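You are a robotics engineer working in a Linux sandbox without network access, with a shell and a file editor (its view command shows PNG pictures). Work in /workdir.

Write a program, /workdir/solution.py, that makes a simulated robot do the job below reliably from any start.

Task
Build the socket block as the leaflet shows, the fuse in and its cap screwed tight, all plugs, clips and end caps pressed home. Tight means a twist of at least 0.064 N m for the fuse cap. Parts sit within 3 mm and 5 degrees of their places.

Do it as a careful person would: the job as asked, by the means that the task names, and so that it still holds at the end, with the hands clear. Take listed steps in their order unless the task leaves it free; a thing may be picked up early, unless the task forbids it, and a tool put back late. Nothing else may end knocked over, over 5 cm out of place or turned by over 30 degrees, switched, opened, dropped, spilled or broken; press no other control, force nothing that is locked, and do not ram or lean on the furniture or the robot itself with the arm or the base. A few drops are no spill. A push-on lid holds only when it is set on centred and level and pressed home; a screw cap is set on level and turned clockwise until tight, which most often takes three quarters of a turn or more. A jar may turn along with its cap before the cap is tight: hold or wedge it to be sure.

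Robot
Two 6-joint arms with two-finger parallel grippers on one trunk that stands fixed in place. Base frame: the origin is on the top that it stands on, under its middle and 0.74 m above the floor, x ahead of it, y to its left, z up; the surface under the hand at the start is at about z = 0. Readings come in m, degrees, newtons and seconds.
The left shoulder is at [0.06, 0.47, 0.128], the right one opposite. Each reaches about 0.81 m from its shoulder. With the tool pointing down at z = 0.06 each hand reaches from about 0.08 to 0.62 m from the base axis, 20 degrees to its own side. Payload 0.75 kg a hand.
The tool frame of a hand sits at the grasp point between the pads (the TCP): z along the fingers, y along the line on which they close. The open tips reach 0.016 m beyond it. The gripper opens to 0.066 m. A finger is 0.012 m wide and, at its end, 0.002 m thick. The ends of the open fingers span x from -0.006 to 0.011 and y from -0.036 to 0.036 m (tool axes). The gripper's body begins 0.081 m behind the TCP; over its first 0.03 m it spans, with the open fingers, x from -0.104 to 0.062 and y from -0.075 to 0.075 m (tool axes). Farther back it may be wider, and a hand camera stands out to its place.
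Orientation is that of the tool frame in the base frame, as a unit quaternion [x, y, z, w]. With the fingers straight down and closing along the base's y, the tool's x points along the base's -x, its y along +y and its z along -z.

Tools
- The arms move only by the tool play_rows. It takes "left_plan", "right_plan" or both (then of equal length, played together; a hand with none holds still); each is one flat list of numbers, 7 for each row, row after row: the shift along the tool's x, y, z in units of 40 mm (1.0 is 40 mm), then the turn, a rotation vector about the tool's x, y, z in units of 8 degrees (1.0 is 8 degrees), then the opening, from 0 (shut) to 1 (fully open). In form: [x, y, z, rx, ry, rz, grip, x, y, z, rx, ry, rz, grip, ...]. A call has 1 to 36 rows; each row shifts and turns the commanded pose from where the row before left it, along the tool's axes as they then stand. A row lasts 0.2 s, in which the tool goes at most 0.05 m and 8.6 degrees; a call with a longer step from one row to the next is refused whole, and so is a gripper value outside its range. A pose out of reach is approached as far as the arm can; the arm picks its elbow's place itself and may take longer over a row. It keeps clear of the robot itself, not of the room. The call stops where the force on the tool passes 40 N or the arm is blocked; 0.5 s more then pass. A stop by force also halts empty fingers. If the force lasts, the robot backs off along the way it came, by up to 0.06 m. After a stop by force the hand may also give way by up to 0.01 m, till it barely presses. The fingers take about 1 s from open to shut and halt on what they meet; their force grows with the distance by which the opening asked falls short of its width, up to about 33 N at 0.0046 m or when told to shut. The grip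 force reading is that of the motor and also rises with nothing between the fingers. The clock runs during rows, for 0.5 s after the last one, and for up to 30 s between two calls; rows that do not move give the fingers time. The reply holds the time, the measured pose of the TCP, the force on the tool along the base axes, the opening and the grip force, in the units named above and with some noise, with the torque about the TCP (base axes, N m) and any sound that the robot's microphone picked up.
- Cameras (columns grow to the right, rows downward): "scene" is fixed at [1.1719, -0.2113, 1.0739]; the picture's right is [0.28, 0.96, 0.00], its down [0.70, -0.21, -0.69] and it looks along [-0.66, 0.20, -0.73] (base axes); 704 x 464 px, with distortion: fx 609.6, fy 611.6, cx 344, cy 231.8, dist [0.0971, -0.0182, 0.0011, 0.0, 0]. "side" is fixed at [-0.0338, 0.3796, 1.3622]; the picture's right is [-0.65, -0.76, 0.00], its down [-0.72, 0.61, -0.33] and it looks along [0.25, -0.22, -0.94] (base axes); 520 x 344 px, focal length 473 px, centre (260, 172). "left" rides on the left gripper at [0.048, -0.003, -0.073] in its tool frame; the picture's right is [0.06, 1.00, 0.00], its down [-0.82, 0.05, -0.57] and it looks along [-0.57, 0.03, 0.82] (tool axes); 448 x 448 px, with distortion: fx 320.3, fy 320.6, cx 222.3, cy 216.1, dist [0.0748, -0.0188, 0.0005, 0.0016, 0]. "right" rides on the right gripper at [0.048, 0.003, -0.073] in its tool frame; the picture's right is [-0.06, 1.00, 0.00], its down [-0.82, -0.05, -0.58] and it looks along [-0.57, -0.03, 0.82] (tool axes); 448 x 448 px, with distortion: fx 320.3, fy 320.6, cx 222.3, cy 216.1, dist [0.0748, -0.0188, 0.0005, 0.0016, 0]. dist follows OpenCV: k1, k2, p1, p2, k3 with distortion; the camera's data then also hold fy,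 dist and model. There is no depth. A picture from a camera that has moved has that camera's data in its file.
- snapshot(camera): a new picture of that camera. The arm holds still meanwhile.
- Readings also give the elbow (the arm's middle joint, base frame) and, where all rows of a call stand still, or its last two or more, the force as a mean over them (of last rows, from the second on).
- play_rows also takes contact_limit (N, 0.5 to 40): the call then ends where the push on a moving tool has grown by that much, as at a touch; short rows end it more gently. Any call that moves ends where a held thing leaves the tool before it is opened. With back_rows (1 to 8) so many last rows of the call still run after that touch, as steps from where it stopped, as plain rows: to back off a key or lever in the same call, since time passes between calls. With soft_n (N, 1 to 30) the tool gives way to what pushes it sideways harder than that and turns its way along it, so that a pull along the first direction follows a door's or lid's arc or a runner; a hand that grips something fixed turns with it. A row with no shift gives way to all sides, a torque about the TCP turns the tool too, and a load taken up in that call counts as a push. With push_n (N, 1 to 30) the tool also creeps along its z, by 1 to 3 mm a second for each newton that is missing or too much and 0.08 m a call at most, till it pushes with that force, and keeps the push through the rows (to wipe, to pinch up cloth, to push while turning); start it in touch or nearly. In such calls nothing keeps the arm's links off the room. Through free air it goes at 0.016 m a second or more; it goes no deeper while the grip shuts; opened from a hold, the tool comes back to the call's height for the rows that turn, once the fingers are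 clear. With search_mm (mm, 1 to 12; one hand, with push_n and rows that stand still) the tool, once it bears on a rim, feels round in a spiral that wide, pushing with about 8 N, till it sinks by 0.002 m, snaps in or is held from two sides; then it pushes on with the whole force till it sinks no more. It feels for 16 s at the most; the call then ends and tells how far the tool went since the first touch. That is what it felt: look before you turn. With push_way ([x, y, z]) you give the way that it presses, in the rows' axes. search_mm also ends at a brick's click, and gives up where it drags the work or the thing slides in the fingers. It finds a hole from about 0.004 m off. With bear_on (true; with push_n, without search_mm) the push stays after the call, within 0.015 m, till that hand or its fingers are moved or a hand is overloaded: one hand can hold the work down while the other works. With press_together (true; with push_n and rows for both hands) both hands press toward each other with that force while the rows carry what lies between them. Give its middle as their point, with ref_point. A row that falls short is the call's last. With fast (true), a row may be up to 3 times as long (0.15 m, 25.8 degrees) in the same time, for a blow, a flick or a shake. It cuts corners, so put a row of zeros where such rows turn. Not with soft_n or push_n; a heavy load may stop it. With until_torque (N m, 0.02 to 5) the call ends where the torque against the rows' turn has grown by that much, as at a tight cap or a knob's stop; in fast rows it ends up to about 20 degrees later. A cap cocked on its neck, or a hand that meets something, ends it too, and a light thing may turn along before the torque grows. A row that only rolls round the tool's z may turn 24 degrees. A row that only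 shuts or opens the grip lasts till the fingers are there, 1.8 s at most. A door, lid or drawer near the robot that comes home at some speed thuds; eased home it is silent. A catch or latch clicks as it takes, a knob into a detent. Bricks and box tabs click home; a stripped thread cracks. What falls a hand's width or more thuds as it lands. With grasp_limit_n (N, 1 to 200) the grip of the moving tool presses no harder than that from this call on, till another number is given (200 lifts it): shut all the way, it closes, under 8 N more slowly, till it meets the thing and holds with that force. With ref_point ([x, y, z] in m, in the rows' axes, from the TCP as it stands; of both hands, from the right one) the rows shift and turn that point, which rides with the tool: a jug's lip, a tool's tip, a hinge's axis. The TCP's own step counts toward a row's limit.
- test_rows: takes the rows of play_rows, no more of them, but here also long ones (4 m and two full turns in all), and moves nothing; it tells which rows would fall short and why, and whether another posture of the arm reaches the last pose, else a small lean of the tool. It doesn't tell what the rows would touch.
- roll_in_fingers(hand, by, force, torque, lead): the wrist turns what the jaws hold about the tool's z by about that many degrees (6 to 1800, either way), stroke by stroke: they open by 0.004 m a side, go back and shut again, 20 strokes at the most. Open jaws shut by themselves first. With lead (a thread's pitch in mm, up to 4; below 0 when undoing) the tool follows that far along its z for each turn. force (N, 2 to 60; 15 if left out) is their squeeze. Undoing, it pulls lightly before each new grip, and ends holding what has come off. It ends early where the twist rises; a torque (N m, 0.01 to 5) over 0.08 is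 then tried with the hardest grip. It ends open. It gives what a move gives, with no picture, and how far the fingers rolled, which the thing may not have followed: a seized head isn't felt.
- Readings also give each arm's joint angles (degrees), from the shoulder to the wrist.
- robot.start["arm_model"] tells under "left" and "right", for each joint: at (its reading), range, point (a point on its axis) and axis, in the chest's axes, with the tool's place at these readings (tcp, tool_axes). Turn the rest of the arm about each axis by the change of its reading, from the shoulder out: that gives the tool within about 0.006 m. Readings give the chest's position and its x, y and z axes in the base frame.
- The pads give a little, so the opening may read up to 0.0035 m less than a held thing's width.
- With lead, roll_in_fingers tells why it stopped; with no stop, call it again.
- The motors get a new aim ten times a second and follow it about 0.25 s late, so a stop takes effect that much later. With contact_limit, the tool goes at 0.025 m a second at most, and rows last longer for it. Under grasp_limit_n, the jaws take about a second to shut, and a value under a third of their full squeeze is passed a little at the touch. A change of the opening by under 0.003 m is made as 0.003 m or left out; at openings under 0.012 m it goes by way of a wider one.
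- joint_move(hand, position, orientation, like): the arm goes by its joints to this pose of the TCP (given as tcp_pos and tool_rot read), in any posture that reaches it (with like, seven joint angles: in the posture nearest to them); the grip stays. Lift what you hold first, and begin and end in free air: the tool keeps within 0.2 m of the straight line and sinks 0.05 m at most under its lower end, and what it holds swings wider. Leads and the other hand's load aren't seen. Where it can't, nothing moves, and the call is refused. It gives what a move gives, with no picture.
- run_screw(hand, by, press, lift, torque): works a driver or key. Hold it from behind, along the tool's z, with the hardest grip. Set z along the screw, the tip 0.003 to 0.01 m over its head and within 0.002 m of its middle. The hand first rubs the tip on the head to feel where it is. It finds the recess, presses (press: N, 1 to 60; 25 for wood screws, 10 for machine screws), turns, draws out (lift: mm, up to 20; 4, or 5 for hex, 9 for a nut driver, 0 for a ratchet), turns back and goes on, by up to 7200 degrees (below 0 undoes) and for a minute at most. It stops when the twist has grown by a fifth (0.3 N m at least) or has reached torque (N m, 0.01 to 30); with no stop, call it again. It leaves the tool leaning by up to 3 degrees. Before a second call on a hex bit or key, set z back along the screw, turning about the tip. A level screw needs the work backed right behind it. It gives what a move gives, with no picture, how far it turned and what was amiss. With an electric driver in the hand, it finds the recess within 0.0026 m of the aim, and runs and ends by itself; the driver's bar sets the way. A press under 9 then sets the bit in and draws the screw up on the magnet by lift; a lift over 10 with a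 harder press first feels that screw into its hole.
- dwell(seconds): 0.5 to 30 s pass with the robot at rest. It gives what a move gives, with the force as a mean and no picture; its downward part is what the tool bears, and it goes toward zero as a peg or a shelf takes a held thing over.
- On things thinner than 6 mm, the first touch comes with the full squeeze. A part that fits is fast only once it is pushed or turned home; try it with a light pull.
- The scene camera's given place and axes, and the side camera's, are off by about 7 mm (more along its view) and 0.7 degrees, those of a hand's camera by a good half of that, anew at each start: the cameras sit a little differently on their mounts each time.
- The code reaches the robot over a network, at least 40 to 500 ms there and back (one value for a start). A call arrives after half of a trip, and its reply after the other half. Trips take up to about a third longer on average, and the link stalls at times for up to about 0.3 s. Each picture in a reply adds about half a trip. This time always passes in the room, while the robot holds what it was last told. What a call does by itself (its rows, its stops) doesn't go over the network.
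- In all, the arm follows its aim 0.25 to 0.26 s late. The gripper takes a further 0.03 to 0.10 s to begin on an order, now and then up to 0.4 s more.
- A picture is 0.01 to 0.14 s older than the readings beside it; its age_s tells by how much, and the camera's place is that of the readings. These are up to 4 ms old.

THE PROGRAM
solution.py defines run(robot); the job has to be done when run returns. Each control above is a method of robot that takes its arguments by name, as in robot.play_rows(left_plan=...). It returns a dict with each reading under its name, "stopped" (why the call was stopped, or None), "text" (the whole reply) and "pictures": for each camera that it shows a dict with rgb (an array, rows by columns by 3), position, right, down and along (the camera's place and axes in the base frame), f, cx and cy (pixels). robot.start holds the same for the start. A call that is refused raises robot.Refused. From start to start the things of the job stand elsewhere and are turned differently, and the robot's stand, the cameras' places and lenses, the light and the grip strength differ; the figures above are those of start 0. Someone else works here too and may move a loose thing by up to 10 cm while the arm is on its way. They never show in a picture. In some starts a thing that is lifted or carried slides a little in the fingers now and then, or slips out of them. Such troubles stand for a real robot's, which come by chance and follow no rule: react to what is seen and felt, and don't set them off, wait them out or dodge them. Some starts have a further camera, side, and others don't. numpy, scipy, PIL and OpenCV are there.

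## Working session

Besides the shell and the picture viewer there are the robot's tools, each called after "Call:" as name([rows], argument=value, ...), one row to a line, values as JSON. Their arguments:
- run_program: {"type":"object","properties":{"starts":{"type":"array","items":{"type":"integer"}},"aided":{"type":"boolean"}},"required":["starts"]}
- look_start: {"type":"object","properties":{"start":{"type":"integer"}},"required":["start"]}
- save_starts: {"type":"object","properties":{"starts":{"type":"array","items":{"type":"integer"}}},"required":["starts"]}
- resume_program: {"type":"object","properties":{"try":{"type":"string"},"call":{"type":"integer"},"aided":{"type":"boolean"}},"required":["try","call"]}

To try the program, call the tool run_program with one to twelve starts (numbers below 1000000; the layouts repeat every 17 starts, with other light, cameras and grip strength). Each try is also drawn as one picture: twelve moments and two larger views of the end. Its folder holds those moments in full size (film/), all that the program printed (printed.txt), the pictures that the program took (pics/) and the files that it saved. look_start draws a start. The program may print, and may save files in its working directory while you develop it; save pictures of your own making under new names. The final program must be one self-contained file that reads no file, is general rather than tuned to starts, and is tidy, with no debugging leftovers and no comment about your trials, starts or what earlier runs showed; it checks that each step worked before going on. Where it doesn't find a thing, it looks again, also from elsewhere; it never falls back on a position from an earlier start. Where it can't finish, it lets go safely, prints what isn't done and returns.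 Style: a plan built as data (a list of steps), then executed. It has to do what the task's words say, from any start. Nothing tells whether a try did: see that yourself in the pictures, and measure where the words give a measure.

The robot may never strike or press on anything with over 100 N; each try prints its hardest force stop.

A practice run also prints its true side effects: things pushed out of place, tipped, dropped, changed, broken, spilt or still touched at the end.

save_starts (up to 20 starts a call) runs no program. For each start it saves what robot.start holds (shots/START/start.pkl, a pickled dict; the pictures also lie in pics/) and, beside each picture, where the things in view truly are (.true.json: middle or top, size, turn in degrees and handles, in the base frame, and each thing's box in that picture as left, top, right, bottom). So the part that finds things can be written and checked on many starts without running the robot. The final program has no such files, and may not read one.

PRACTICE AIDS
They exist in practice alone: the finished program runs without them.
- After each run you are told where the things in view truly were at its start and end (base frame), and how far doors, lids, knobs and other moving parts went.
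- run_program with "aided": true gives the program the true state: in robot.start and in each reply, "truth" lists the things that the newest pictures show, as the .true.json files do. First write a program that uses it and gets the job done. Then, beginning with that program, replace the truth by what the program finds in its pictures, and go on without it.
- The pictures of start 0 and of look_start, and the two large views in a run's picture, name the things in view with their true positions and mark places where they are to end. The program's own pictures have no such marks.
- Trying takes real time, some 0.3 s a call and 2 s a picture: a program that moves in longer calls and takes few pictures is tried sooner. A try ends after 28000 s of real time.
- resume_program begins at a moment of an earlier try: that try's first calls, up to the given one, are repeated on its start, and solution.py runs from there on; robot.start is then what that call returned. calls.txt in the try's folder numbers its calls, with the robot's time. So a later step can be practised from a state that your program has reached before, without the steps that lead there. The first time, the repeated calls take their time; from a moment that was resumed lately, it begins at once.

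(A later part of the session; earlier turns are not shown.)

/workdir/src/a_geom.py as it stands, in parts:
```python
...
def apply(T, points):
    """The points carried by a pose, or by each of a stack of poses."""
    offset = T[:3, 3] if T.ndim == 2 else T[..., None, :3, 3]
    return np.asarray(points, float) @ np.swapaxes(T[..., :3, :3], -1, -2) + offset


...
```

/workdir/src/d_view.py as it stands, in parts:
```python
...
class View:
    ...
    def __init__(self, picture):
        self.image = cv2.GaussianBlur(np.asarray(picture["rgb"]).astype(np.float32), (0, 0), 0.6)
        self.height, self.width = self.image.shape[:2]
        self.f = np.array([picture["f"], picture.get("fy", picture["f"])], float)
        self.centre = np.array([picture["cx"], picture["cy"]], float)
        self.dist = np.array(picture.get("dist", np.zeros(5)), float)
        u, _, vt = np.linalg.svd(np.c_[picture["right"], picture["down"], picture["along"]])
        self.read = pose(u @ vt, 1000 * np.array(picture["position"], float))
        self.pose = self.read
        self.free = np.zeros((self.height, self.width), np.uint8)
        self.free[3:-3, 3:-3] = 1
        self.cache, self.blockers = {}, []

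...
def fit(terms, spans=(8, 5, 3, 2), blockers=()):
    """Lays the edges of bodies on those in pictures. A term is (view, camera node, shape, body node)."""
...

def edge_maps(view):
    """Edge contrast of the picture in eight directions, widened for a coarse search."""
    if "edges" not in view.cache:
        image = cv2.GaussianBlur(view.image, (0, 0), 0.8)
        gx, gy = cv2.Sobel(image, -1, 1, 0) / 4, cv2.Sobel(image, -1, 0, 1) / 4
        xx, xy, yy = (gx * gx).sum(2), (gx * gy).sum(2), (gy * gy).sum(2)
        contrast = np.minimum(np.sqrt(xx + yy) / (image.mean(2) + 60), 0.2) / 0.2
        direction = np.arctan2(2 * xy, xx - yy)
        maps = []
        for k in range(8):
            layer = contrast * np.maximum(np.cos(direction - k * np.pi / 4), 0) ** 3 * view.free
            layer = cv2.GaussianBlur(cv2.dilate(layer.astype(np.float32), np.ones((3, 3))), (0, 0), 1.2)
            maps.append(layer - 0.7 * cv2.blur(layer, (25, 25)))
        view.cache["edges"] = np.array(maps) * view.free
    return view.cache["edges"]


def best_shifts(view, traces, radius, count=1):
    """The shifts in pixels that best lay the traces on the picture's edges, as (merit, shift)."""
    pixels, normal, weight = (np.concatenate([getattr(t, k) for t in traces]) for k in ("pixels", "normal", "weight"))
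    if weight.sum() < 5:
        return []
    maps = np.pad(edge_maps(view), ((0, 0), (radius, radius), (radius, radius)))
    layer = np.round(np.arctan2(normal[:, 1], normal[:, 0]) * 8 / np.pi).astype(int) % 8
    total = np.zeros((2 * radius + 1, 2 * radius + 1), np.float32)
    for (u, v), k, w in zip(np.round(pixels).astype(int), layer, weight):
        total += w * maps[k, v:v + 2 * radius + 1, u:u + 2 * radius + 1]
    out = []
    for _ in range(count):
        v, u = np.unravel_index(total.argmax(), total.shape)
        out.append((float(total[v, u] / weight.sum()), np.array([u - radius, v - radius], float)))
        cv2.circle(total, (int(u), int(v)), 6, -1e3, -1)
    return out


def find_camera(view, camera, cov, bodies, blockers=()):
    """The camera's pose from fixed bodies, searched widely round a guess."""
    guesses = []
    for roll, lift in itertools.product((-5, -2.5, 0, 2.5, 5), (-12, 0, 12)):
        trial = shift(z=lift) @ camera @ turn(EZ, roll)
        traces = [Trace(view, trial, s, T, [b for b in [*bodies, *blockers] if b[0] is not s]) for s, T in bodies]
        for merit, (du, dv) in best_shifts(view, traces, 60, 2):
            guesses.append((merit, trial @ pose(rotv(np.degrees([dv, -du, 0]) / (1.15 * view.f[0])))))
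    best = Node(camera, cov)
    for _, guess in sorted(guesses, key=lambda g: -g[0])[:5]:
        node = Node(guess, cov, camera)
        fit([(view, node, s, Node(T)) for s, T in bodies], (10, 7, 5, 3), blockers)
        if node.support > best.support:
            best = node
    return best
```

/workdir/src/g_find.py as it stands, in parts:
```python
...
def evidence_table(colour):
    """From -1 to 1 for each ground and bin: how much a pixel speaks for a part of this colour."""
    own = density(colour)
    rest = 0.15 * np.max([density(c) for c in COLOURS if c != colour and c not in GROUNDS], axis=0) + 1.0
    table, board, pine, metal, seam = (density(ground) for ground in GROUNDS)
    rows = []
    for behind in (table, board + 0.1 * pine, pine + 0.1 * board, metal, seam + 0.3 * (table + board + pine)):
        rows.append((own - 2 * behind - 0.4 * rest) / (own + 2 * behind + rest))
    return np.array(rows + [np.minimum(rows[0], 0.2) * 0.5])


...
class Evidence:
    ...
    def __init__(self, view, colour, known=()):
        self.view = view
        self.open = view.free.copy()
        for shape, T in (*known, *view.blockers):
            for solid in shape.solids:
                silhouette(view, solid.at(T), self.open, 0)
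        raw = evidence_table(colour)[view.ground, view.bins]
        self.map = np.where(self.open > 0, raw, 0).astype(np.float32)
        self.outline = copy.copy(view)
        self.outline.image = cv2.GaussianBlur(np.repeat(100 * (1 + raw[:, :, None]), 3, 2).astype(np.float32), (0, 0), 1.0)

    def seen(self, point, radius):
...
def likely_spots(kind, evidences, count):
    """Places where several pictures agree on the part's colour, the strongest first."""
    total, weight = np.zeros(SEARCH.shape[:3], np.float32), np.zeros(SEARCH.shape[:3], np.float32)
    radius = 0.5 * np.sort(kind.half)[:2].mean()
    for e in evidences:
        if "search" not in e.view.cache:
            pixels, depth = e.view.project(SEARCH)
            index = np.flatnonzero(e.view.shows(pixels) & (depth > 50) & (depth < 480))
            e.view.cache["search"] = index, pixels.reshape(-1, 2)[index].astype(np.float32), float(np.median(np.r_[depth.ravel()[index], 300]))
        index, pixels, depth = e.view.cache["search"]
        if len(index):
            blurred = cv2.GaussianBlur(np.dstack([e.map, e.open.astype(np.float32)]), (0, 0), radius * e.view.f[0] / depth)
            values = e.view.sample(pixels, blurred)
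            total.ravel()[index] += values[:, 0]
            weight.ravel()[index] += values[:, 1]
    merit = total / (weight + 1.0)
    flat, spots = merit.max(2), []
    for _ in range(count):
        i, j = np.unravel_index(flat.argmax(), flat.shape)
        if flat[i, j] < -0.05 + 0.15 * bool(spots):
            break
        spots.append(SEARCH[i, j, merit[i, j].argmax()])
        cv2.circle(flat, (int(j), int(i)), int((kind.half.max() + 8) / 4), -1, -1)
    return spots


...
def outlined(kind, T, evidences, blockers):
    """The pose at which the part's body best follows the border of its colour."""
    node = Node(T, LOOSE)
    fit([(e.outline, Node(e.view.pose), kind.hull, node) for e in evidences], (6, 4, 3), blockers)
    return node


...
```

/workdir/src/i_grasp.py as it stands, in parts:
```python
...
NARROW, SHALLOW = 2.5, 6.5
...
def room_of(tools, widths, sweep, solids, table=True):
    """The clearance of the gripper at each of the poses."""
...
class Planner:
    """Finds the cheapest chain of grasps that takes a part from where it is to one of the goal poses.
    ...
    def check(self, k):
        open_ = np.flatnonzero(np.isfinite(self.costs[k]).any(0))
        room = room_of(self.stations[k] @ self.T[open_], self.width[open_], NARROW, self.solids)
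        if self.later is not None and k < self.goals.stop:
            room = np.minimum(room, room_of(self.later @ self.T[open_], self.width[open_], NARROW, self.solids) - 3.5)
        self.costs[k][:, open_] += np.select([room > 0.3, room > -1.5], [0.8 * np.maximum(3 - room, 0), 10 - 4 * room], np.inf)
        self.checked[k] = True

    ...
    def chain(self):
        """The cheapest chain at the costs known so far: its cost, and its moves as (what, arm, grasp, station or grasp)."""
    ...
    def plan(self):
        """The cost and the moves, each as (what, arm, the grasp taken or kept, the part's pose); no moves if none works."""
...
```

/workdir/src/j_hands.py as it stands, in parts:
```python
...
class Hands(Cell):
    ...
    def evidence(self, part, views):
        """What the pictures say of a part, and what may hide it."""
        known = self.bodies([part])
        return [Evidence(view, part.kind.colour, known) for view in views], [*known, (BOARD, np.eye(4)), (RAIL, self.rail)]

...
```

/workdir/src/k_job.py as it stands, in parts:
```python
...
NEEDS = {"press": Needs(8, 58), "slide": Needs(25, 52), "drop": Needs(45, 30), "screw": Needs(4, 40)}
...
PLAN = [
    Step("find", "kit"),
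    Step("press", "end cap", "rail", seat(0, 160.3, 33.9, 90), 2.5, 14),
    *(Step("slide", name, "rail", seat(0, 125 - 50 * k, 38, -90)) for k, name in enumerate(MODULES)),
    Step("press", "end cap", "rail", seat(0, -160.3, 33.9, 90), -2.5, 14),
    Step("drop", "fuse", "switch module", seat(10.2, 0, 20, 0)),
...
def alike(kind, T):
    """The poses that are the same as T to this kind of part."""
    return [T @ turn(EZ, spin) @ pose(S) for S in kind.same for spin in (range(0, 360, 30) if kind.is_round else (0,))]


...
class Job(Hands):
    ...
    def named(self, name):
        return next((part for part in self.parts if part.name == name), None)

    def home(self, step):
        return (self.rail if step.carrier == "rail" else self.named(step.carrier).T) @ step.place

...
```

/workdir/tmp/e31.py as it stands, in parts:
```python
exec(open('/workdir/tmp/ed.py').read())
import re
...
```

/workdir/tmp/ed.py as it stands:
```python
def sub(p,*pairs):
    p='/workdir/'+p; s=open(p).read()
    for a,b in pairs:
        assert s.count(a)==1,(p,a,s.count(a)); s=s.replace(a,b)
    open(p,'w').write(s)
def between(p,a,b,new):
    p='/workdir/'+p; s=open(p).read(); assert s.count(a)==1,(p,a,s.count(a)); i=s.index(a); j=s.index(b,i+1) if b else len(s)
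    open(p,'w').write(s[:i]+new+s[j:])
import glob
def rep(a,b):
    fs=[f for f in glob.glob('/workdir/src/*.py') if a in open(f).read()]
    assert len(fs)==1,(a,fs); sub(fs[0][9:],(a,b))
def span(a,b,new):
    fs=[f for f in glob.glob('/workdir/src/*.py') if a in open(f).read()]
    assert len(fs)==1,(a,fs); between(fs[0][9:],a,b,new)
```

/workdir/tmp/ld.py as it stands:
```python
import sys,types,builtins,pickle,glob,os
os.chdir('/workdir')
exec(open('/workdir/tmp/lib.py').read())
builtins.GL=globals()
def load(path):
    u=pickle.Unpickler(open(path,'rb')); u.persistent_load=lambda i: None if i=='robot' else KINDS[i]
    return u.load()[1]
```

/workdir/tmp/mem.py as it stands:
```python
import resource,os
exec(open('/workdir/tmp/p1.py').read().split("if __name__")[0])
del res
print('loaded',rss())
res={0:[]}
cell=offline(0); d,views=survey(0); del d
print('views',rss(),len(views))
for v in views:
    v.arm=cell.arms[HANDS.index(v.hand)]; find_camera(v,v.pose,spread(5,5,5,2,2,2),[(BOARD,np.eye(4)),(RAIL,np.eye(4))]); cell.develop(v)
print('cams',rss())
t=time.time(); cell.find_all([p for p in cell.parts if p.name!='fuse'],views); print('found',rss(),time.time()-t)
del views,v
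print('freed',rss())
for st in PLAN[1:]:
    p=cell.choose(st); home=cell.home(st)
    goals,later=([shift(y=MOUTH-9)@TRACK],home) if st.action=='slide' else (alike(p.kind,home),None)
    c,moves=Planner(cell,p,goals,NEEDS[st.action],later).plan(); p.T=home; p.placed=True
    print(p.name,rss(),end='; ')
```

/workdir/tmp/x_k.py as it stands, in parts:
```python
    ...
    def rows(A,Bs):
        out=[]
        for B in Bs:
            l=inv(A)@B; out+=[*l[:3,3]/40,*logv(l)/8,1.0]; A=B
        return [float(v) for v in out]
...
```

```bash
cd /workdir; cat src/e_calib.py; sed -n 1,40p src/a_geom.py; cat tmp/p1.py; cat tmp/data.py
```

```text
# ---------------------------------------------------------------- calibration

class Trouble(Exception):
    """A step did not go as planned."""


class Slip(Trouble):
    """A part has left the fingers."""


class Calibration:
    """A Kalman filter for the gap between what the arms read and where the cameras see them.

    Each arm has joint offsets, the give of its joints under load, a step of its tool and a step of its base.
    """
    SIGMAS = np.array([2.5] * 6 + [0, 0.1, 0.1, 0.3, 0.3, 0] + [1, 1, 1, 0.4, 0.4, 0.4] + [1.5, 1.5, 1.5, 0.3, 0.3, 0.3])
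    NOISE = spread(0.25, 0.25, 0.25, 0.07, 0.07, 0.07)

    def __init__(self, base):
        self.base = base
        self.state = np.zeros((2, len(self.SIGMAS)))
        self.forget()

    def forget(self):
        """Keeps the estimate as a first guess, but no longer trusts it."""
        self.cov = np.diag(np.tile(self.SIGMAS, 2) ** 2)
        self.loosen(12, 1.0, 1.0)

    def loosen(self, slide, twist, height=0.0):
        """Allows for a move of the board."""
        n = len(self.SIGMAS)
        common = np.zeros((2 * n, 6))
        common[n - 6:n] = common[-6:] = np.eye(6)
        self.cov += common @ spread(slide, slide, height, 0, 0, twist) @ common.T

    def frames(self, x):
        return pose(rotv(x[21:]), x[18:21]) @ self.base, pose(rotv(x[15:18]), x[12:15])

    def place(self, arm, q, x=None):
        """Where the tool truly is at these joint readings."""
        x = self.state[arm.index] if x is None else x
        base, tool = self.frames(x)
        return base @ arm.chain.forward(q + x[:6] + x[6:12] * arm.chain.loads(q))[0] @ tool

    def solve(self, arm, T):
        """The joint readings at which the tool truly is at T."""
        x = self.state[arm.index]
        base, tool = self.frames(x)
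        q = arm.chain.inverse(inv(base) @ T @ inv(tool)) - x[:6]
        return q - x[6:12] * arm.chain.loads(q - x[6:12] * arm.chain.loads(q))

    def camera(self, arm, q):
        """The camera's expected pose as a node, and how that changes with the state."""
        x = self.state[arm.index]
        T = self.place(arm, q) @ arm.mount
        H = np.zeros((6,) + self.state.shape)
        for k, step in enumerate(0.01 * np.eye(len(x))):
            H[:, arm.index, k] = 100 * gap(self.place(arm, q, x + step) @ arm.mount, T)
        H = H.reshape(6, -1)
        return Node(T, H @ self.cov @ H.T + self.NOISE), H

    def learn(self, node, H):
        """Takes in a camera's node after it was fitted to its picture."""
        gain = self.cov @ H.T @ node.info
        self.state += (gain @ gap(node.T, node.prior)).reshape(self.state.shape)
        self.cov -= gain @ (inv(node.info) - node.cov) @ gain.T


def finger_edges(side):
    edges = Shape(1.0)
    outline = [(13.6, 14 * side, -12), (8, 2 * side, 16)], [(8, 0, 16), (-1.9, 0, 16)], [(-1.9, 0, 16), (-20.3, 5.05 * side, -35)]
    for a, b in outline:
        edges.edge(a, b, EX - EZ)
    return edges.done()


def find_mount(view, given, width):
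    """The hand camera's true place on its gripper, from the outline of the open fingers."""
    fingers = [(finger_edges(side), Node(shift(0, side * width / 2))) for side in (-1, 1)]
    cov = spread(4, 3, 5, 0.25, 0.25, 0.25)
    dark = copy.copy(view)
    lit = np.repeat(view.image.max(2)[:, :, None] > 82, 3, 2)
    dark.image = cv2.GaussianBlur(200 * lit.astype(np.float32), (0, 0), 1.0)
    tries = [Node(shift(*offset) @ given, cov, given) for offset in itertools.product((-4, 0, 4), repeat=3)]
    for node in tries:
        fit([(dark, node, *finger) for finger in fingers], (20, 14, 10, 7, 4))
    node = Node(max(tries, key=lambda n: n.support).T, cov, given)
    fit([(view, node, *finger) for finger in fingers], (4, 3, 2, 2))
    return node


def find_base(view):
    """The base frame's pose in the board's frame, from the scene camera's picture."""
    guesses = []
    for x, y, yaw in itertools.product(range(250, 400, 45), range(-120, 200, 40), (-6, -3, 0, 3, 6)):
        camera = inv(shift(x, y) @ turn(EZ, yaw)) @ view.read
        traces = [Trace(view, camera, shape, np.eye(4)) for shape in (BOARD, RAIL)]
        for merit, offset in best_shifts(view, traces, 16):
            view.pose = camera
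            middle = view.project(np.zeros((1, 3)))[0]
            guesses.append((merit, shift(*-view.at_height(middle + offset, 0)[0]) @ camera))
    tries = []
    for _, camera in sorted(guesses, key=lambda g: -g[0])[:8]:
        cov = carried(spread(20, 20, 1, 0.1, 0.1, 3), np.zeros(3), camera[:3, 3]) + spread(8, 8, 8, 0.7, 0.7, 0.7)
        tries.append(Node(camera, cov))
        fit([(view, tries[-1], shape, Node(np.eye(4))) for shape in (BOARD, RAIL)], (8, 6, 4, 3, 2))
    view.pose = max(tries, key=lambda n: n.support).T
    board = view.read @ inv(view.pose)
    x, y, _ = board[:3, 3]
    return inv(shift(x, y) @ turn(EZ, heading(board[:3, 0])))
"""Builds the socket block of the leaflet with two soft arms and their hand cameras.

Lengths are in millimetres and angles in degrees unless a name says otherwise. Poses are 4x4 matrices.
The world frame is tied to the wooden board: its origin lies on the table under the middle of the rail, its y
runs along the rail to the left.
"""
import collections
import contextlib
import copy
import functools
import itertools
import re

import cv2
import numpy as np
from scipy.spatial import ConvexHull
from scipy.spatial.transform import Rotation

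HANDS = ("left", "right")
EX, EY, EZ = np.eye(3)


# ---------------------------------------------------------------- poses

def rot(axis, degrees):
    return rotv(unit(np.asarray(axis, float)) * degrees)


def rotv(vector):
    """Rotation matrix of a rotation vector in degrees."""
    return cv2.Rodrigues(np.radians(np.asarray(vector, float)))[0]


def logv(R):
    return np.degrees(Rotation.from_matrix(R[:3, :3]).as_rotvec())


def unit(v):
    return v / (np.linalg.norm(v, axis=-1, keepdims=True) + 1e-12)

exec(open("/workdir/tmp/data.py").read())
log=shots=note=lambda *a,**k:None
res={**pickle.load(open('tmp/seedA.pkl','rb')),**pickle.load(open('tmp/seedB.pkl','rb'))}
def offline(s):
    d=pickle.load(open(f'/workdir/runs/01{0 if s<6 else 1}_start{s}/survey.pkl','rb'))
    class R: start=d['start']
    global find_base,find_mount
    find_base=lambda v:d['base']; find_mount=lambda v,g,w:Node(g)
    cell=Job(R); cell.calibration.state=d['state']
    for a,m in zip(cell.arms,d['mounts']): a.mount=m
    for n,T,_,_ in res[s]: next(p for p in cell.parts if p.name==n and p.T is None).T=T
    return cell
if __name__=='__main__':
  for s in map(int,sys.argv[1:]):
    cell=offline(s); line=[]; t=time.time()
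    for st in PLAN[1:]:
        p=cell.choose(st); n=p.name; home=cell.home(st)
        goals,later=([shift(y=MOUTH-9)@TRACK],home) if st.action=='slide' else (alike(p.kind,home),None)
        c,moves=Planner(cell,p,goals,NEEDS[st.action],later).plan(); p.T=home; p.placed=True
        line.append(n.split()[0][:3]+(n.split()[-1][:1])+f'={c:.0f}:'+''.join({'pick':a.hand[0].upper(),'put':'_','pass':'>','fit':'!'}[w]+(f'{angle_between((T@G)[:3,2],-EZ):.0f}' if w=='fit' and angle_between((T@G)[:3,2],-EZ)>5 else '')+(f'b{a.solve(T@G)[2]:.0f}' if w=='fit' and a.solve(T@G)[2]<50 else '') for w,a,G,T in moves))
    print(s,f'{time.time()-t:.0f}s',' '.join(line),flush=True)
exec(open('/workdir/tmp/lib.py').read()); exec(open('/workdir/tmp/truth.py').read())
def survey(s):
    d=pickle.load(open(f'/workdir/runs/01{0 if s<6 else 1}_start{s}/survey.pkl','rb')); views=[]
    for x in d['views']:
        v=View(x['pic']); v.mask_fingers(d['mounts'][HANDS.index(x['hand'])],x['width']); v.pose=x['pose']; v.hand=x['hand']; views.append(v)
    return d,views
def ortho(views,xs,ys,z):
    G=np.stack(np.meshgrid(xs,ys,indexing='ij'),-1); G=np.concatenate([G,np.full(G.shape[:2]+(1,),z)],-1).astype(float)
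    out=np.zeros(G.shape); best=np.zeros(G.shape[:2])
    for v in views:
        px,d=v.project(G); w=v.shows(px)*(d>50)*unit(v.pose[:3,3]-G)[...,2]; m=w>best; out[m]=v.sample(px)[m]; best=np.maximum(best,w)
    return np.ascontiguousarray(out.astype(np.uint8)[:,:,::-1])
```

```bash
cd /workdir; cat > tmp/e1.py <<'EOF'
exec(open('/workdir/tmp/ed.py').read())
span('def edge_maps(view):','def best_shifts(','''def edge_maps(view, border):
    """Edge contrast of the picture in eight directions, widened for a coarse search, with an empty border."""
    image = cv2.GaussianBlur(view.image, (0, 0), 0.8)
    gx, gy = cv2.Sobel(image, -1, 1, 0) / 4, cv2.Sobel(image, -1, 0, 1) / 4
    xx, xy, yy = (gx * gx).sum(2), (gx * gy).sum(2), (gy * gy).sum(2)
    contrast = np.minimum(np.sqrt(xx + yy) / (image.mean(2) + 60), 0.2) / 0.2
    direction = np.arctan2(2 * xy, xx - yy)
    maps = []
    for k in range(8):
        layer = contrast * np.maximum(np.cos(direction - k * np.pi / 4), 0) ** 3 * view.free
        layer = cv2.GaussianBlur(cv2.dilate(layer.astype(np.float32), np.ones((3, 3))), (0, 0), 1.2)
        maps.append(np.pad((layer - 0.7 * cv2.blur(layer, (25, 25))) * view.free, border))
    return np.array(maps)


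''')
rep('def best_shifts(view, traces, radius, count=1):\n    """The shifts in pixels that best lay the traces on the picture\'s edges, as (merit, shift)."""',
    'def best_shifts(maps, traces, radius, count=1):\n    """The shifts in pixels that best lay the traces on edge maps with a border of that radius, as (merit, shift)."""')
rep('    maps = np.pad(edge_maps(view), ((0, 0), (radius, radius), (radius, radius)))\n','')
rep('    guesses = []\n    for roll, lift in','    guesses, maps = [], edge_maps(view, 60)\n    for roll, lift in')
rep('best_shifts(view, traces, 60, 2)','best_shifts(maps, traces, 60, 2)')
rep('    guesses = []\n    for x, y, yaw in','    guesses, maps = [], edge_maps(view, 16)\n    for x, y, yaw in')
rep('best_shifts(view, traces, 16)','best_shifts(maps, traces, 16)')
rep('''        raw = evidence_table(colour)[view.ground, view.bins]
        self.map = np.where(self.open > 0, raw, 0).astype(np.float32)
        self.outline = copy.copy(view)
        self.outline.image = cv2.GaussianBlur(np.repeat(100 * (1 + raw[:, :, None]), 3, 2).astype(np.float32), (0, 0), 1.0)
''','''        self.map = evidence_table(colour)[view.ground, view.bins] * (self.open > 0)

    def outline(self):
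        """A copy of the view whose picture is the evidence."""
        view = copy.copy(self.view)
        view.image = cv2.merge([cv2.GaussianBlur(100 * (1 + evidence_table(self.colour)[view.ground, view.bins]), (0, 0), 1.0)] * 3)
        return view
''')
rep('''        self.view = view
        self.open = view.free.copy()''','''        self.view, self.colour = view, colour
        self.open = view.free.copy()''')
rep('return np.array(rows + [np.minimum(rows[0], 0.2) * 0.5])','return np.array(rows + [np.minimum(rows[0], 0.2) * 0.5], np.float32)')
rep('fit([(e.outline, Node','fit([(e.outline(), Node')
rep('''        if "search" not in e.view.cache:
''','''        if e.view.spots is None:
''')
rep('''e.view.cache["search"] = index, pixels''','''e.view.spots = index.astype(np.int32), pixels''')
rep('''index, pixels, depth = e.view.cache["search"]''','''index, pixels, depth = e.view.spots''')
rep('self.cache, self.blockers = {}, []','self.spots, self.blockers = None, []')
EOF
python3 tmp/e1.py; cat tmp/lib.py | head -20; export OMP_NUM_THREADS=1; time python3 tmp/mem.py
```

```text
import glob,pickle,json,time,sys,os
for f in sorted(glob.glob('/workdir/src/*.py')): exec(compile(open(f).read(),f,'exec'))
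np.set_printoptions(precision=2,suppress=True,linewidth=170)
def draw(view,traces,scale=2,gamma=0.8,crop=None):
    im=(255*(np.clip(view.image,0,255)/255)**gamma).astype(np.uint8)[:,:,::-1]
    im=cv2.resize(im,None,fx=scale,fy=scale,interpolation=cv2.INTER_CUBIC)
    for t in traces:
        for p,o,s in zip(t.pixels,t.offset,t.strength):
            c=(0,255,0) if s>0 and abs(o)<0.8 else (0,255,255) if s>0 and abs(o)<2 else (0,0,255)
            q=(p+0.5)*scale-0.5
            cv2.circle(im,(int(round(q[0]*8)),int(round(q[1]*8))),8 if scale>=2 else 5,c,-1,cv2.LINE_AA,3)
    if crop is not None:
        c,r=crop; im=cv2.getRectSubPix(im,(int(2*r*scale),int(2*r*scale)),(float(c[0]*scale),float(c[1]*scale)))
    return im
def mont(ims,nc,name='tmp/a.png',labels=None):
    ims=[np.ascontiguousarray(i) for i in ims]
    if labels is not None:
        for i,s in zip(ims,labels): cv2.putText(i,str(s),(4,16),0,0.5,(255,0,255),2)
    while len(ims)%nc: ims.append(ims[0]*0)
    cv2.imwrite('/workdir/'+name,np.vstack([np.hstack(ims[i:i+nc]) for i in range(0,len(ims),nc)]))
loaded (94, 97)
views (189, 189) 23
cams (207, 228)
found (308, 338) 23.865484952926636
freed (308, 338)
end cap (308, 338); switch module (308, 338); white outlet (308, 338); grey outlet (308, 338); red outlet (308, 338); charger module (308, 338); data module (308, 338); end cap (308, 338); fuse (308, 338); fuse cap (291, 389); clip (291, 389); clip (291, 389); outlet tester (291, 389); plug timer (291, 389); phone charger (291, 389); purple stick (291, 389); pink stick (291, 389); teal stick (291, 389); white stick (291, 389); 
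real	0m47.856s
user	0m47.355s
sys	0m0.444s
```

```bash
cd /workdir; grep "TROUBLE\|=== step\|FAILED\|STOPPED\|BLOCKED\|ADRIFT\|MEND\|end;" runs/025_start25/log.txt; tail -30 runs/025_start25/log.txt | cut -c1-200; ls runs/025_start25/ | grep -v jpg
```

```text
[0] === step -1 kit t 0.0
[51] === step 0 end cap t 85.5
[123] === step 1 switch module t 227.1
[185] === step 2 white outlet t 345.7
[278] === step 3 grey outlet t 516.0
[306] STOPPED right stopped in row 4 (right hand): the force on the tool passed its limit at 40 N (the readings are from after the stop); the commanded pose is now the measured one
[306] TROUBLE Trouble('the grey outlet is jammed') 
[337] === step 4 red outlet t 632.6
[413] === step 5 charger module t 767.4
[454] === step 6 data module t 840.9
[514] === step 7 end cap t 952.4
[568] === step 8 fuse t 1053.8
[632] === step 9 fuse cap t 1193.7
[850] === step 10 clip t 1669.2
[901] === step 11 clip t 1771.1
[980] === step 12 outlet tester t 1927.5
[1062] === step 13 plug timer t 2094.0
[1086]   BLOCKED left [ 0.22  0.83 -3.38  0.31 -0.01  0.4 ] [1.8, -7.3, 16.6]
[1153] === step 14 phone charger t 2285.1
[1163] TROUBLE Trouble('no way to take the phone charger to its place') 
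[1175] TROUBLE Trouble('no way to take the phone charger to its place') 
[1187] TROUBLE Trouble('no way to take the phone charger to its place') 
[1198] TROUBLE Trouble('no way to take the phone charger to its place') 
[1209] TROUBLE Trouble('no way to take the phone charger to its place') 
[1222] TROUBLE Trouble('no way to take the phone charger to its place') 
[1233] TROUBLE Trouble('no way to take the phone charger to its place') 
[1244] TROUBLE Trouble('no way to take the phone charger to its place') 
[1244] FAILED phone charger no way to take the phone charger to its place
[1247] end; robot time 2597.9 cpu 182
[1175] confirm phone charger [-0.03 -0.13 -0.15  0.05  0.26  0.03] <fill 0.73 edges 0.82/131 q 2.37 lead 16>
[1175] plan phone charger inf []
[1175] TROUBLE Trouble('no way to take the phone charger to its place') 
[1181] measure red outlet [ 0.06 -0.01  0.01 -0.03  0.   -0.22] edges 0.81/189 at [ -0.06 -24.74  38.12] -90.6 rail [-1.05  0.24 -0.21]
[1187] confirm phone charger [-0.08 -0.05 -0.11 -0.41  0.13  0.1 ] <fill 0.73 edges 0.82/132 q 2.38 lead 19>
[1187] plan phone charger inf []
[1187] TROUBLE Trouble('no way to take the phone charger to its place') 
[1193] measure red outlet [-0.13 -0.41 -0.13  0.07 -0.01  0.18] edges 0.82/189 at [ -0.04 -25.18  37.99] -90.4 rail [-1.23  0.27 -0.13]
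[1198] confirm phone charger [ 0.02  0.16 -0.1   0.38 -0.1  -0.1 ] <fill 0.72 edges 0.83/130 q 2.38 lead 20>
[1198] plan phone charger inf []
[1198] TROUBLE Trouble('no way to take the phone charger to its place') 
[1204] measure red outlet [ 0.1   0.48  0.01 -0.02  0.01 -0.21] edges 0.81/190 at [ -0.02 -24.75  38.  ] -90.6 rail [-1.14  0.32 -0.17]
[1209] confirm phone charger [ 0.07 -0.11  0.38 -0.47 -0.26  0.11] <fill 0.72 edges 0.80/135 q 2.33 lead 20>
[1209] plan phone charger inf []
[1209] TROUBLE Trouble('no way to take the phone charger to its place') 
[1217] measure red outlet [ 0.   -0.12 -0.   -0.01  0.02  0.01] edges 0.82/190 at [  0.01 -24.88  37.99] -90.6 rail [-1.17  0.33 -0.17]
[1222] confirm phone charger [-0.05  0.01 -0.37  0.25  0.27 -0.05] <fill 0.74 edges 0.83/131 q 2.39 lead 18>
[1222] plan phone charger inf []
[1222] TROUBLE Trouble('no way to take the phone charger to its place') 
[1228] measure red outlet [ 0.06  0.11  0.11 -0.02 -0.05  0.07] edges 0.81/189 at [ -0.04 -24.77  38.11] -90.5 rail [-1.06  0.33 -0.17]
[1233] confirm phone charger [-0.04  0.03  0.06 -0.21  0.09  0.05] <fill 0.73 edges 0.83/132 q 2.38 lead 20>
[1233] plan phone charger inf []
[1233] TROUBLE Trouble('no way to take the phone charger to its place') 
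[1239] measure red outlet [-0.06 -0.17 -0.2   0.05  0.03  0.11] edges 0.82/187 at [ -0.   -24.89  37.91] -90.4 rail [-1.17  0.29 -0.13]
[1244] confirm phone charger [ 0.04  0.01  0.1   0.12 -0.18 -0.04] <fill 0.73 edges 0.81/132 q 2.36 lead 19>
[1244] plan phone charger inf []
[1244] TROUBLE Trouble('no way to take the phone charger to its place') 
[1244] saved s14 {'snap': 7, 'pop': 1}
[1244] FAILED phone charger no way to take the phone charger to its place
[1247] end; robot time 2597.9 cpu 182
calls.txt
film
film.png
log.txt
pics
printed.txt
s-1.pkl
s0.pkl
s1.pkl
s10.pkl
s11.pkl
s12.pkl
s13.pkl
s14.pkl
s2.pkl
s3.pkl
s4.pkl
s5.pkl
s6.pkl
s7.pkl
s8.pkl
s9.pkl
solution.py
trace.pkl
```

```bash
cd /workdir; cat > tmp/q1.py <<'EOF'
exec(open('/workdir/tmp/ld.py').read())
log=shots=note=lambda *a,**k:None
job=load('runs/025_start25/s14.pkl')
p=job.named('phone charger'); st=PLAN[15]; print(st.part,p.T,p.kind.half,p.kind.jaws, job.calibration.base[:3,3])
pl=Planner(job,p,alike(p.kind,job.home(st)),NEEDS['press'])
k=len(pl.stations)-1
print('hope',np.isfinite(pl.costs[k]).sum(1),np.sort(pl.costs[k].ravel())[:10])
op=np.flatnonzero(np.isfinite(pl.costs[k]).any(0))
room=room_of(pl.stations[k]@pl.T[op],pl.width[op],NARROW,pl.solids)
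print(room)
pl.check(k); print('checked',np.isfinite(pl.costs[k]).sum(1))
for g in range(pl.goals.stop): pl.check(g); print('goal',np.isfinite(pl.costs[g]).sum(1))
print(len(pl.stations)); print(pl.plan())
for a in job.arms: print(apply(job.calibration.base,a.chain.shoulder))
EOF
export OMP_NUM_THREADS=1; python3 tmp/q1.py; ls runs/025_start25/*.jpg | tail -3; sed -n 1,204p src/c_models.py
```

```text
phone charger [[ -0.68   0.24   0.7  235.1 ]
 [  0.65  -0.24   0.72 303.15]
 [  0.34   0.94   0.01  20.  ]
 [  0.     0.     0.     1.  ]] [15.9 14.8 18.8] (0, 1) [-312.82    8.17    0.  ]
hope [10  0] [0.88 0.97 1.2  1.24 1.78 1.95 2.04 2.06 2.08 2.93]
[-18.37 -17.28 -18.47 -17.23 -17.99 -15.34 -18.   -18.88 -19.39 -18.83]
checked [0 0]
goal [20 80]
122
(inf, [])
[-255.31  478.29  128.1 ]
[-250.13 -461.69  128.1 ]
runs/025_start25/v1239_9_measure.jpg
runs/025_start25/v1244_1_confirm.jpg
runs/025_start25/v1244_2_confirm.jpg


# ---------------------------------------------------------------- the kit

FLOOR = 18.0
BOARD_TOP = 10.0
FUSE_HOLDER = (60, -375)


def make_board():
    board = Shape(2.5).box((-109.7, -419.5, 0), (209.4, 419.5, BOARD_TOP), weight=0.6, foot=0)
    board.box((-31.9, -234.9, BOARD_TOP), (31.9, -170.2, FLOOR), foot=0)
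    board.box((-31.9, 170, BOARD_TOP), (31.9, 181.9, 16.1), foot=0)
    for x, y in itertools.product((-40.1, 60.9), (-142.9, 107.1)):
        board.box((x, y, BOARD_TOP), (x + 10, y + 35.8, 16.1), foot=0)
    holders = (((-65, -5), -375, 13.9, 13.9, 20.2, 4.3, 4.3), (FUSE_HOLDER[:1], FUSE_HOLDER[1], 11.9, 11.9, 26.2, 3.9, 3.9),
               ((-75, -20, 35, 90), -300, 16.9, 12.9, 26.2, 6.9, 4.6), ((-55, 40), 265, 25.9, 14, 20.2, 15.8, 4.8),
               ((-60, 25, 110), 355, 23, 23, 33.2, 9.5, 9.5))
    for xs, y, half_x, half_y, top, hole_x, hole_y in holders:
        for x in xs:
            board.box((x - half_x, y - half_y, BOARD_TOP), (x + half_x, y + half_y, top), foot=0)
            board.rect(x - hole_x, x + hole_x, y - hole_y, y + hole_y, top)
    return board.done()


def make_rail():
    rail = Shape(2.5).box((-28.8, -168.9, BOARD_TOP), (28.8, 168.9, FLOOR), foot=0)
    rail.box((28.8, -150.4, BOARD_TOP), (60.1, 150.4, FLOOR + 0.2), foot=0)
    for side in (-1, 1):
        lip, wall = sorted((21.4 * side, 28.8 * side)), sorted((25.8 * side, 28.8 * side))
        rail.rect(*lip, -150.4, 150.4, 31.5).block((lip[0], -150.4, 28.5), (lip[1], 150.4, 31.5))
        rail.block((wall[0], -150.4, BOARD_TOP), (wall[1], 150.4, 31.5))
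        rail.rect(-15.5, 15.5, 160 * side - 4.4, 160 * side + 4.4, FLOOR)
        rail.circle(47, 75 * side, FLOOR + 0.2, 3.9)
    return rail.done()


BOARD, RAIL = make_board(), make_rail()
TABLE = Solid(corners((-368, -658, -1), (420, 566, 0)))


@functools.lru_cache(maxsize=None)
def make_gripper(width, sweep=0.0):
    """The fingers, the body, the camera and the wrist in the tool's frame; the fingers may open by sweep a side."""
    solids = []
    for side in (-1, 1):
        for z0, z1 in ((16, -14), (-14, -81)):
            solids.append(Solid([(x0 + (x1 - x0) * f, side * (width / 2 + (y0 + (y1 - y0) * f)), z)
                                 for x0, x1 in ((-2.5, -38), (8.3, 27.5)) for y0, y1 in ((0, 0), (2.2 + sweep, 42 + sweep))
                                 for z in (z0, z1) for f in [(16 - z) / 97]]))
    return solids + [Solid(corners(*box)) for box in (((-104, -75, -135), (62, 75, -81)), ((34, -22, -90), (66, 22, -64)),
                                                      ((-50, -50, -235), (50, 50, -135)))]


class Hand:
    """A gripper as a body that hides what lies behind it."""
    reach = 260.0

    def __init__(self, width):
        self.solids = make_gripper(round(width))

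    def entry(self, points, eye):
        best = np.full(len(points), np.inf)
        for solid in self.solids:
            slope = (points - eye) @ solid.planes[:, :3].T
            t = -(solid.planes @ np.r_[eye, 1]) / np.where(np.abs(slope) < 1e-9, 1e-9, slope)
            near, far = np.where(slope < 0, t, 0).max(1), np.where(slope < 0, np.inf, t).min(1)
            best = np.where(near < far, np.minimum(best, near), best)
        return best


def make_surroundings():
    """The leaflet on its stand and the basket, in the board's frame."""
    leaflet = [(x, y, z) for xs in ((220, 366), (420, 420)) for y in (-212, 212) for x, z in zip(xs, (0, 280))]
    basket = [(x, y, z) for x in (8, 400) for ys in ((-760, -760), (-473, -468)) for y, z in zip(ys, (0, 102))]
    return [Solid(leaflet), Solid(basket)]


def make_robot_feet():
    """The arms' plates and columns and the camera pole, in the base frame."""
    solids = [Solid(corners((-45, -55, 0), (80, 55, 45))), Solid(corners((-35, -40, 0), (65, 40, 700)))]
    for y in (-470, 470):
        for radius, top in ((121, 22), (70, 175)):
            rim = [(60 + radius * np.cos(a), y + radius * np.sin(a)) for a in np.radians(np.arange(30, 360, 60))]
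            solids.append(Solid([(*p, z) for p in rim for z in (0, top)]))
    return solids


CUBE_TURNS = [R for R in (np.eye(3)[list(order)] * signs for order in itertools.permutations(range(3))
                          for signs in itertools.product((1, -1), repeat=3)) if np.linalg.det(R) > 0]
HALF_TURN = rot(EZ, 180)


class Kind:
    """A sort of part. Its frame lies in the middle of its body, with z up as it stands in the finished block.

    half: half sizes of the body. same: turns that change nothing. tip: the length of what goes into its seat.
    mark: bright and dark points on its top or bottom. jaws: the axes along which it can be pinched.
    """

    def __init__(self, colour, half, shape, same=(), tip=0.0, is_round=False, stands=False, mark=None, jaws=(0, 1)):
        self.colour, self.half, self.shape, self.tip, self.is_round = colour, np.array(half, float), shape.done(), tip, is_round
        self.same, self.stands, self.mark, self.jaws = [np.eye(3), *same], stands, mark, (0,) if is_round else jaws
        self.skin = np.concatenate([solid.skin(5) for solid in self.shape.solids])
        self.hull = (Shape().rod(0, 0, -half[2], half[2], half[0]) if is_round else Shape().box(-self.half, self.half, 1.5)).done()
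        self.lookalikes = []
        for R in CUBE_TURNS:
            if np.abs(np.abs(R) @ self.half - self.half).max() < 5 and not any(self.agree(R, S) for S in self.lookalikes):
                self.lookalikes.append(R)

    def span(self, axis):
        """The middle and the width of what the fingers hold when they close along an axis."""
        tip = self.tip * (axis == 2)
        return -EZ * tip / 2, 2 * self.half[axis] + tip

    def agree(self, A, B, tolerance=40):
        """Whether two orientations are the same to this part."""
        if self.is_round:
            return any(angle_between(A[:3, :3] @ S[:, 2], B[:3, 2]) < tolerance for S in self.same)
        return any(norm(logv(A[:3, :3] @ S @ B[:3, :3].T)) < tolerance for S in self.same)


def lopsided(points):
    """The mark of a part that is brighter at these points than opposite them."""
    return np.array([points, points @ HALF_TURN])


def module(colour, dress):
    shape = Shape().box((-24.7, -20.8, -10), (24.7, 20.8, 20), foot=0).box((-24.5, -24.8, -20), (24.5, 24.8, -10), foot=0.5)
    label = np.array([(x, y, 20) for x in range(-14, 15, 2) for y in (-17.5, -16)], float)
    return Kind(colour, (24.7, 20.8, 20), dress(shape), stands=True, mark=lopsided(label * (1, -1, 1) if colour == "white" else label))


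def outlet_top(shape):
    return shape.rect(-7.9, -0.4, -7.6, -5, 20).rect(-7.9, -0.4, 5, 7.6, 20).circle(7.85, 0, 20, 2.9)


def switch_top(shape):
    return shape.box((-20.8, -10.9, 20), (-8.1, 10.9, 23.6)).rod(10.2, 0, 20, 25.2, 6.6).circle(10.2, 0, 25.2, 3.35)


def charger_top(shape):
    return shape.rect(-14.8, -9.2, -6.8, 6.8, 20).rect(9.2, 14.8, -6.8, 6.8, 20)


def data_top(shape):
    return shape.rect(-16.3, -7.7, -6.5, 6.5, 20).rect(9.6, 14.2, -8, 8, 20)


def body(half, radius, spacing=2.0):
    return Shape(spacing).box(np.negative(half), half, radius)


def plug(colour, half, radius, dial=0.0, mark=None):
    shape, foot = body(half, radius), -half[2]
    for x in (-6.35, 6.35):
        shape.box((x - 0.75, 0.8, foot - 15.8), (x + 0.75, 6.9, foot), weight=0.5)
    shape.rod(0, -7.6, foot - 19.5, foot, 2.2, 0.7, (1, 0))
    if dial:
        shape.rod(0, 0, half[2], half[2] + 3.7, dial)
    return Kind(colour, half, shape, tip=19.5, mark=mark)


def tongued(colour, half, radius, tongue):
    """A body with a box under it that goes into a slot."""
    x, y, length = tongue
    shape = body(half, radius).box((-x, -y, -half[2] - length), (x, y, -half[2]))
    return Kind(colour, half, shape, [HALF_TURN], length, jaws=(0, 1, 2))


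def clip():
    shape = body((9, 11, 9.7), 0, 1.5).rod(0, 0, -17.2, -9.7, 2.9, 1, (1, 0))
    for x in (-9, 9):
        hole = [(x, -7.4, -6.1), (x, 7.4, -6.1), (x, 7.4, 6.1), (x, -7.4, 6.1)]
        for a, b in zip(hole, hole[1:] + hole[:1]):
            shape.edge(a, b, np.sign(x) * EX)
    return Kind("orange", (9, 11, 9.7), shape, [HALF_TURN], 7.5, jaws=(0, 1, 2))


def fuse_cap():
    shape = Shape(1.5).rod(0, 0, -9.2, 9.2, 10.45).circle(0, 0, -9.2, 7.4, -EZ)
    mouth = np.array([[rot(EZ, a) @ (radius, 0, -9.2) for a in range(0, 360, 45)] for radius in (9, 3)])
    return Kind("black", (10.45, 10.45, 9.2), shape, tip=10.0, is_round=True, mark=mouth)


KINDS = {
    "switch module": module("black", switch_top),
    "white outlet": module("white", outlet_top),
    "grey outlet": module("grey", outlet_top),
    "red outlet": module("red", outlet_top),
    "charger module": module("blue", charger_top),
    "data module": module("green", data_top),
    "end cap": tongued("black", (9, 28.8, 15.9), 2.6, (3.5, 14.9, 6.9)),
    "outlet tester": plug("yellow", (17.9, 16.1, 21), 3.4, mark=lopsided(np.array([(10, -1.5, 21), (10, 1.5, 21)]))),
    "plug timer": plug("cream", (21.1, 19.8, 17.1), 4.7, 13.7),
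    "phone charger": plug("black", (15.9, 14.8, 18.8), 2.9),
    "white stick": tongued("white", (12.7, 5.2, 22.7), 1, (7, 1.8, 9)),
    "purple stick": tongued("purple", (8.8, 4.4, 20), 2, (6, 2.2, 9)),
    "pink stick": tongued("pink", (11.6, 4.6, 16.8), 1, (6, 2.2, 9)),
    "teal stick": tongued("teal", (10.5, 7.5, 18.6), 1, (5.9, 3.9, 11.3)),
    "clip": clip(),
    "fuse cap": fuse_cap(),
    "fuse": Kind("metal", (3, 3, 16), Shape(1.5).rod(0, 0, -16, 16, 3), [rot(EX, 180)], 21.2, is_round=True),
}
```

```bash
cd /workdir; cat tmp/m.py; python3 tmp/m.py 3 560 runs/025_start25/v1244_1_confirm.jpg runs/025_start25/v1244_2_confirm.jpg $(ls runs/025_start25/film/* | tail -1); ls runs/025_start25/film
```

```text
import sys,cv2,glob,numpy as np
fs=[f for a in sys.argv[3:] for f in sorted(glob.glob(a))]; nc=int(sys.argv[1]); sz=int(sys.argv[2])
ims=[cv2.resize(cv2.imread(f),(sz,sz),interpolation=cv2.INTER_AREA) for f in fs]
for i,f in zip(ims,fs): cv2.putText(i,f.split('/')[-1][:-4],(4,14),0,0.45,(255,0,255),1)
while len(ims)%nc: ims.append(ims[0]*0)
cv2.imwrite('/workdir/tmp/a.png',np.vstack([np.hstack(ims[i:i+nc]) for i in range(0,len(ims),nc)]))
00_0s.png
01_52s.png
02_142s.png
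03_227s.png
04_365s.png
05_564s.png
06_873s.png
07_1075s.png
08_1338s.png
09_1645s.png
10_2255s.png
11_2598s.png
```

View /workdir/tmp/a.png

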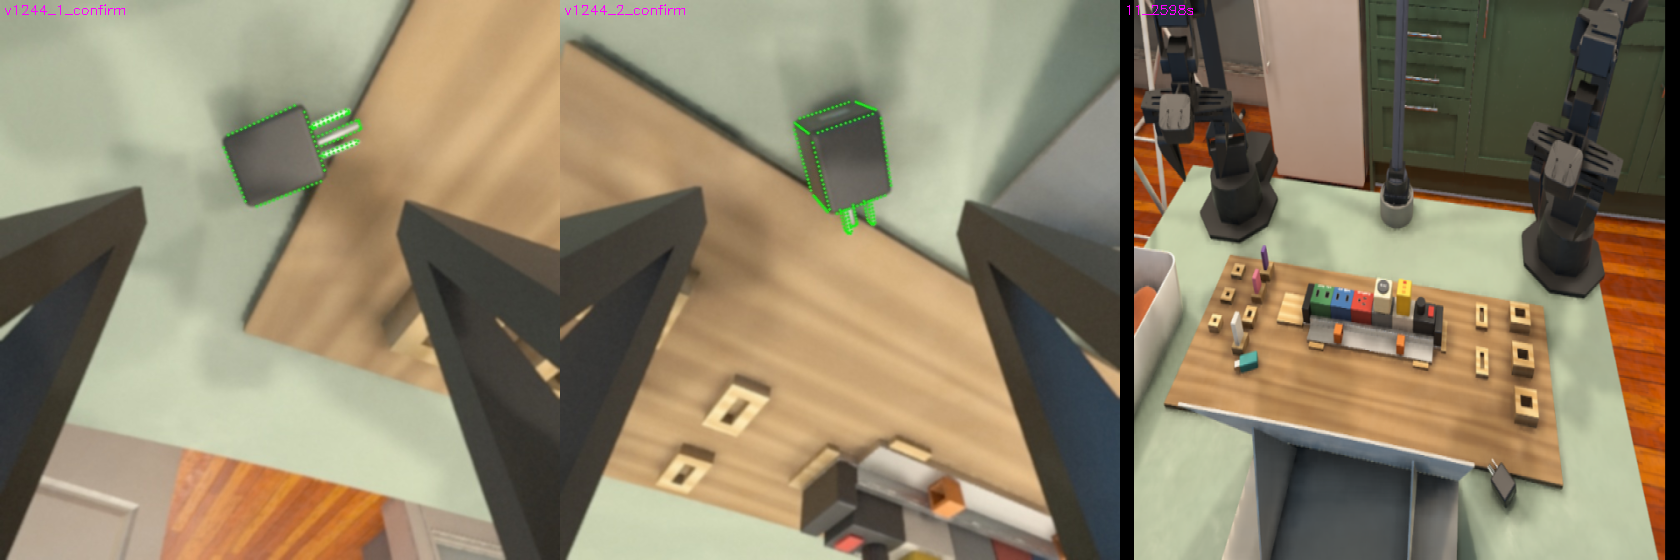

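```bash
cd /workdir; cat >> tmp/q1.py <<'EOF'
for i,s in enumerate(pl.solids):
    r=room_of(pl.stations[k]@pl.T[op],pl.width[op],NARROW,[s],False)
    if r.min()<3: print(i,s.lo,s.hi,r)
print(room_of(pl.stations[k]@pl.T[op],pl.width[op],NARROW,[],True))
for T in (pl.stations[k]@pl.T[op]): print(T[:3,3],T[:3,2],T[:3,1],T[:3,0])
res={**pickle.load(open('tmp/seedA.pkl','rb')),**pickle.load(open('tmp/seedB.pkl','rb'))}
print([T for n,T,_,_ in res[8] if n=='phone charger'])
EOF
export OMP_NUM_THREADS=1; python3 tmp/q1.py | tail -24; ls shots; python3 - <<'EOF'
import json,glob
for s in (8,):
    for f in glob.glob(f'/workdir/shots/{s}/pics/*scene*.true.json')[:1]:
        d=json.load(open(f)); 
        for t in (d if isinstance(d,list) else d.get('things',d)):
            if any(w in t['name'] for w in ('charger','leaflet','stand','sheet')): print(t)
EOF
```

```text
hope [10  0] [0.88 0.97 1.2  1.24 1.78 1.95 2.04 2.06 2.08 2.93]
[-18.37 -17.28 -18.47 -17.23 -17.99 -15.34 -18.   -18.88 -19.39 -18.83]
checked [0 0]
goal [20 80]
122
(inf, [])
[-255.31  478.29  128.1 ]
[-250.13 -461.69  128.1 ]
25 [ 220. -212.    0.] [420. 212. 280.] [-18.37 -17.28 -18.47 -17.23 -17.99 -15.34 -18.   -18.88 -19.39 -18.83]
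[5. 5. 5. 5. 5. 5. 5. 5. 5. 5.]
[230.64 290.63  35.15] [ 0.32  0.68 -0.66] [-0.68  0.65  0.34] [-0.66 -0.34 -0.67]
[228.37 285.88  39.77] [ 0.32  0.68 -0.66] [-0.68  0.65  0.34] [-0.66 -0.34 -0.67]
[235.   295.49  34.47] [ 0.14  0.57 -0.81] [-0.68  0.65  0.34] [-0.72 -0.5  -0.48]
[234.01 291.51  40.14] [ 0.14  0.57 -0.81] [-0.68  0.65  0.34] [-0.72 -0.5  -0.48]
[230.66 292.5   31.61] [ 0.14  0.57 -0.81] [ 0.68 -0.65 -0.34] [0.72 0.5  0.48]
[229.67 288.52  37.28] [ 0.14  0.57 -0.81] [ 0.68 -0.65 -0.34] [0.72 0.5  0.48]
[238.04 299.02  33.73] [-0.05  0.42 -0.91] [-0.68  0.65  0.34] [-0.74 -0.63 -0.25]
[238.39 296.08  40.07] [-0.05  0.42 -0.91] [-0.68  0.65  0.34] [-0.74 -0.63 -0.25]
[233.62 295.24  32.23] [-0.05  0.42 -0.91] [ 0.68 -0.65 -0.34] [0.74 0.63 0.25]
[233.98 292.3   38.57] [-0.05  0.42 -0.91] [ 0.68 -0.65 -0.34] [0.74 0.63 0.25]
[array([[ -0.71,   0.23,   0.67, 230.79],
       [  0.68,  -0.01,   0.73, 307.97],
       [  0.18,   0.97,  -0.14,  20.37],
       [  0.  ,   0.  ,   0.  ,   1.  ]])]
0
1
10
11
12
13
14
15
16
2
3
4
5
6
7
8
9
{'name': 'charger module', 'centre': [0.427, -0.216, 0.03], 'size': [0.05, 0.05, 0.04], 'yaw': 179.0, 'tilt': 0, 'foot_top_z': [0.01, 0.05], 'box': [182, 306, 219, 345]}
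{'name': 'phone charger', 'centre': [0.539, 0.286, 0.022], 'size': [0.032, 0.03, 0.058], 'yaw': 136.0, 'tilt': 99, 'foot_top_z': [0.0, 0.044], 'box': [495, 373, 536, 411]}
```

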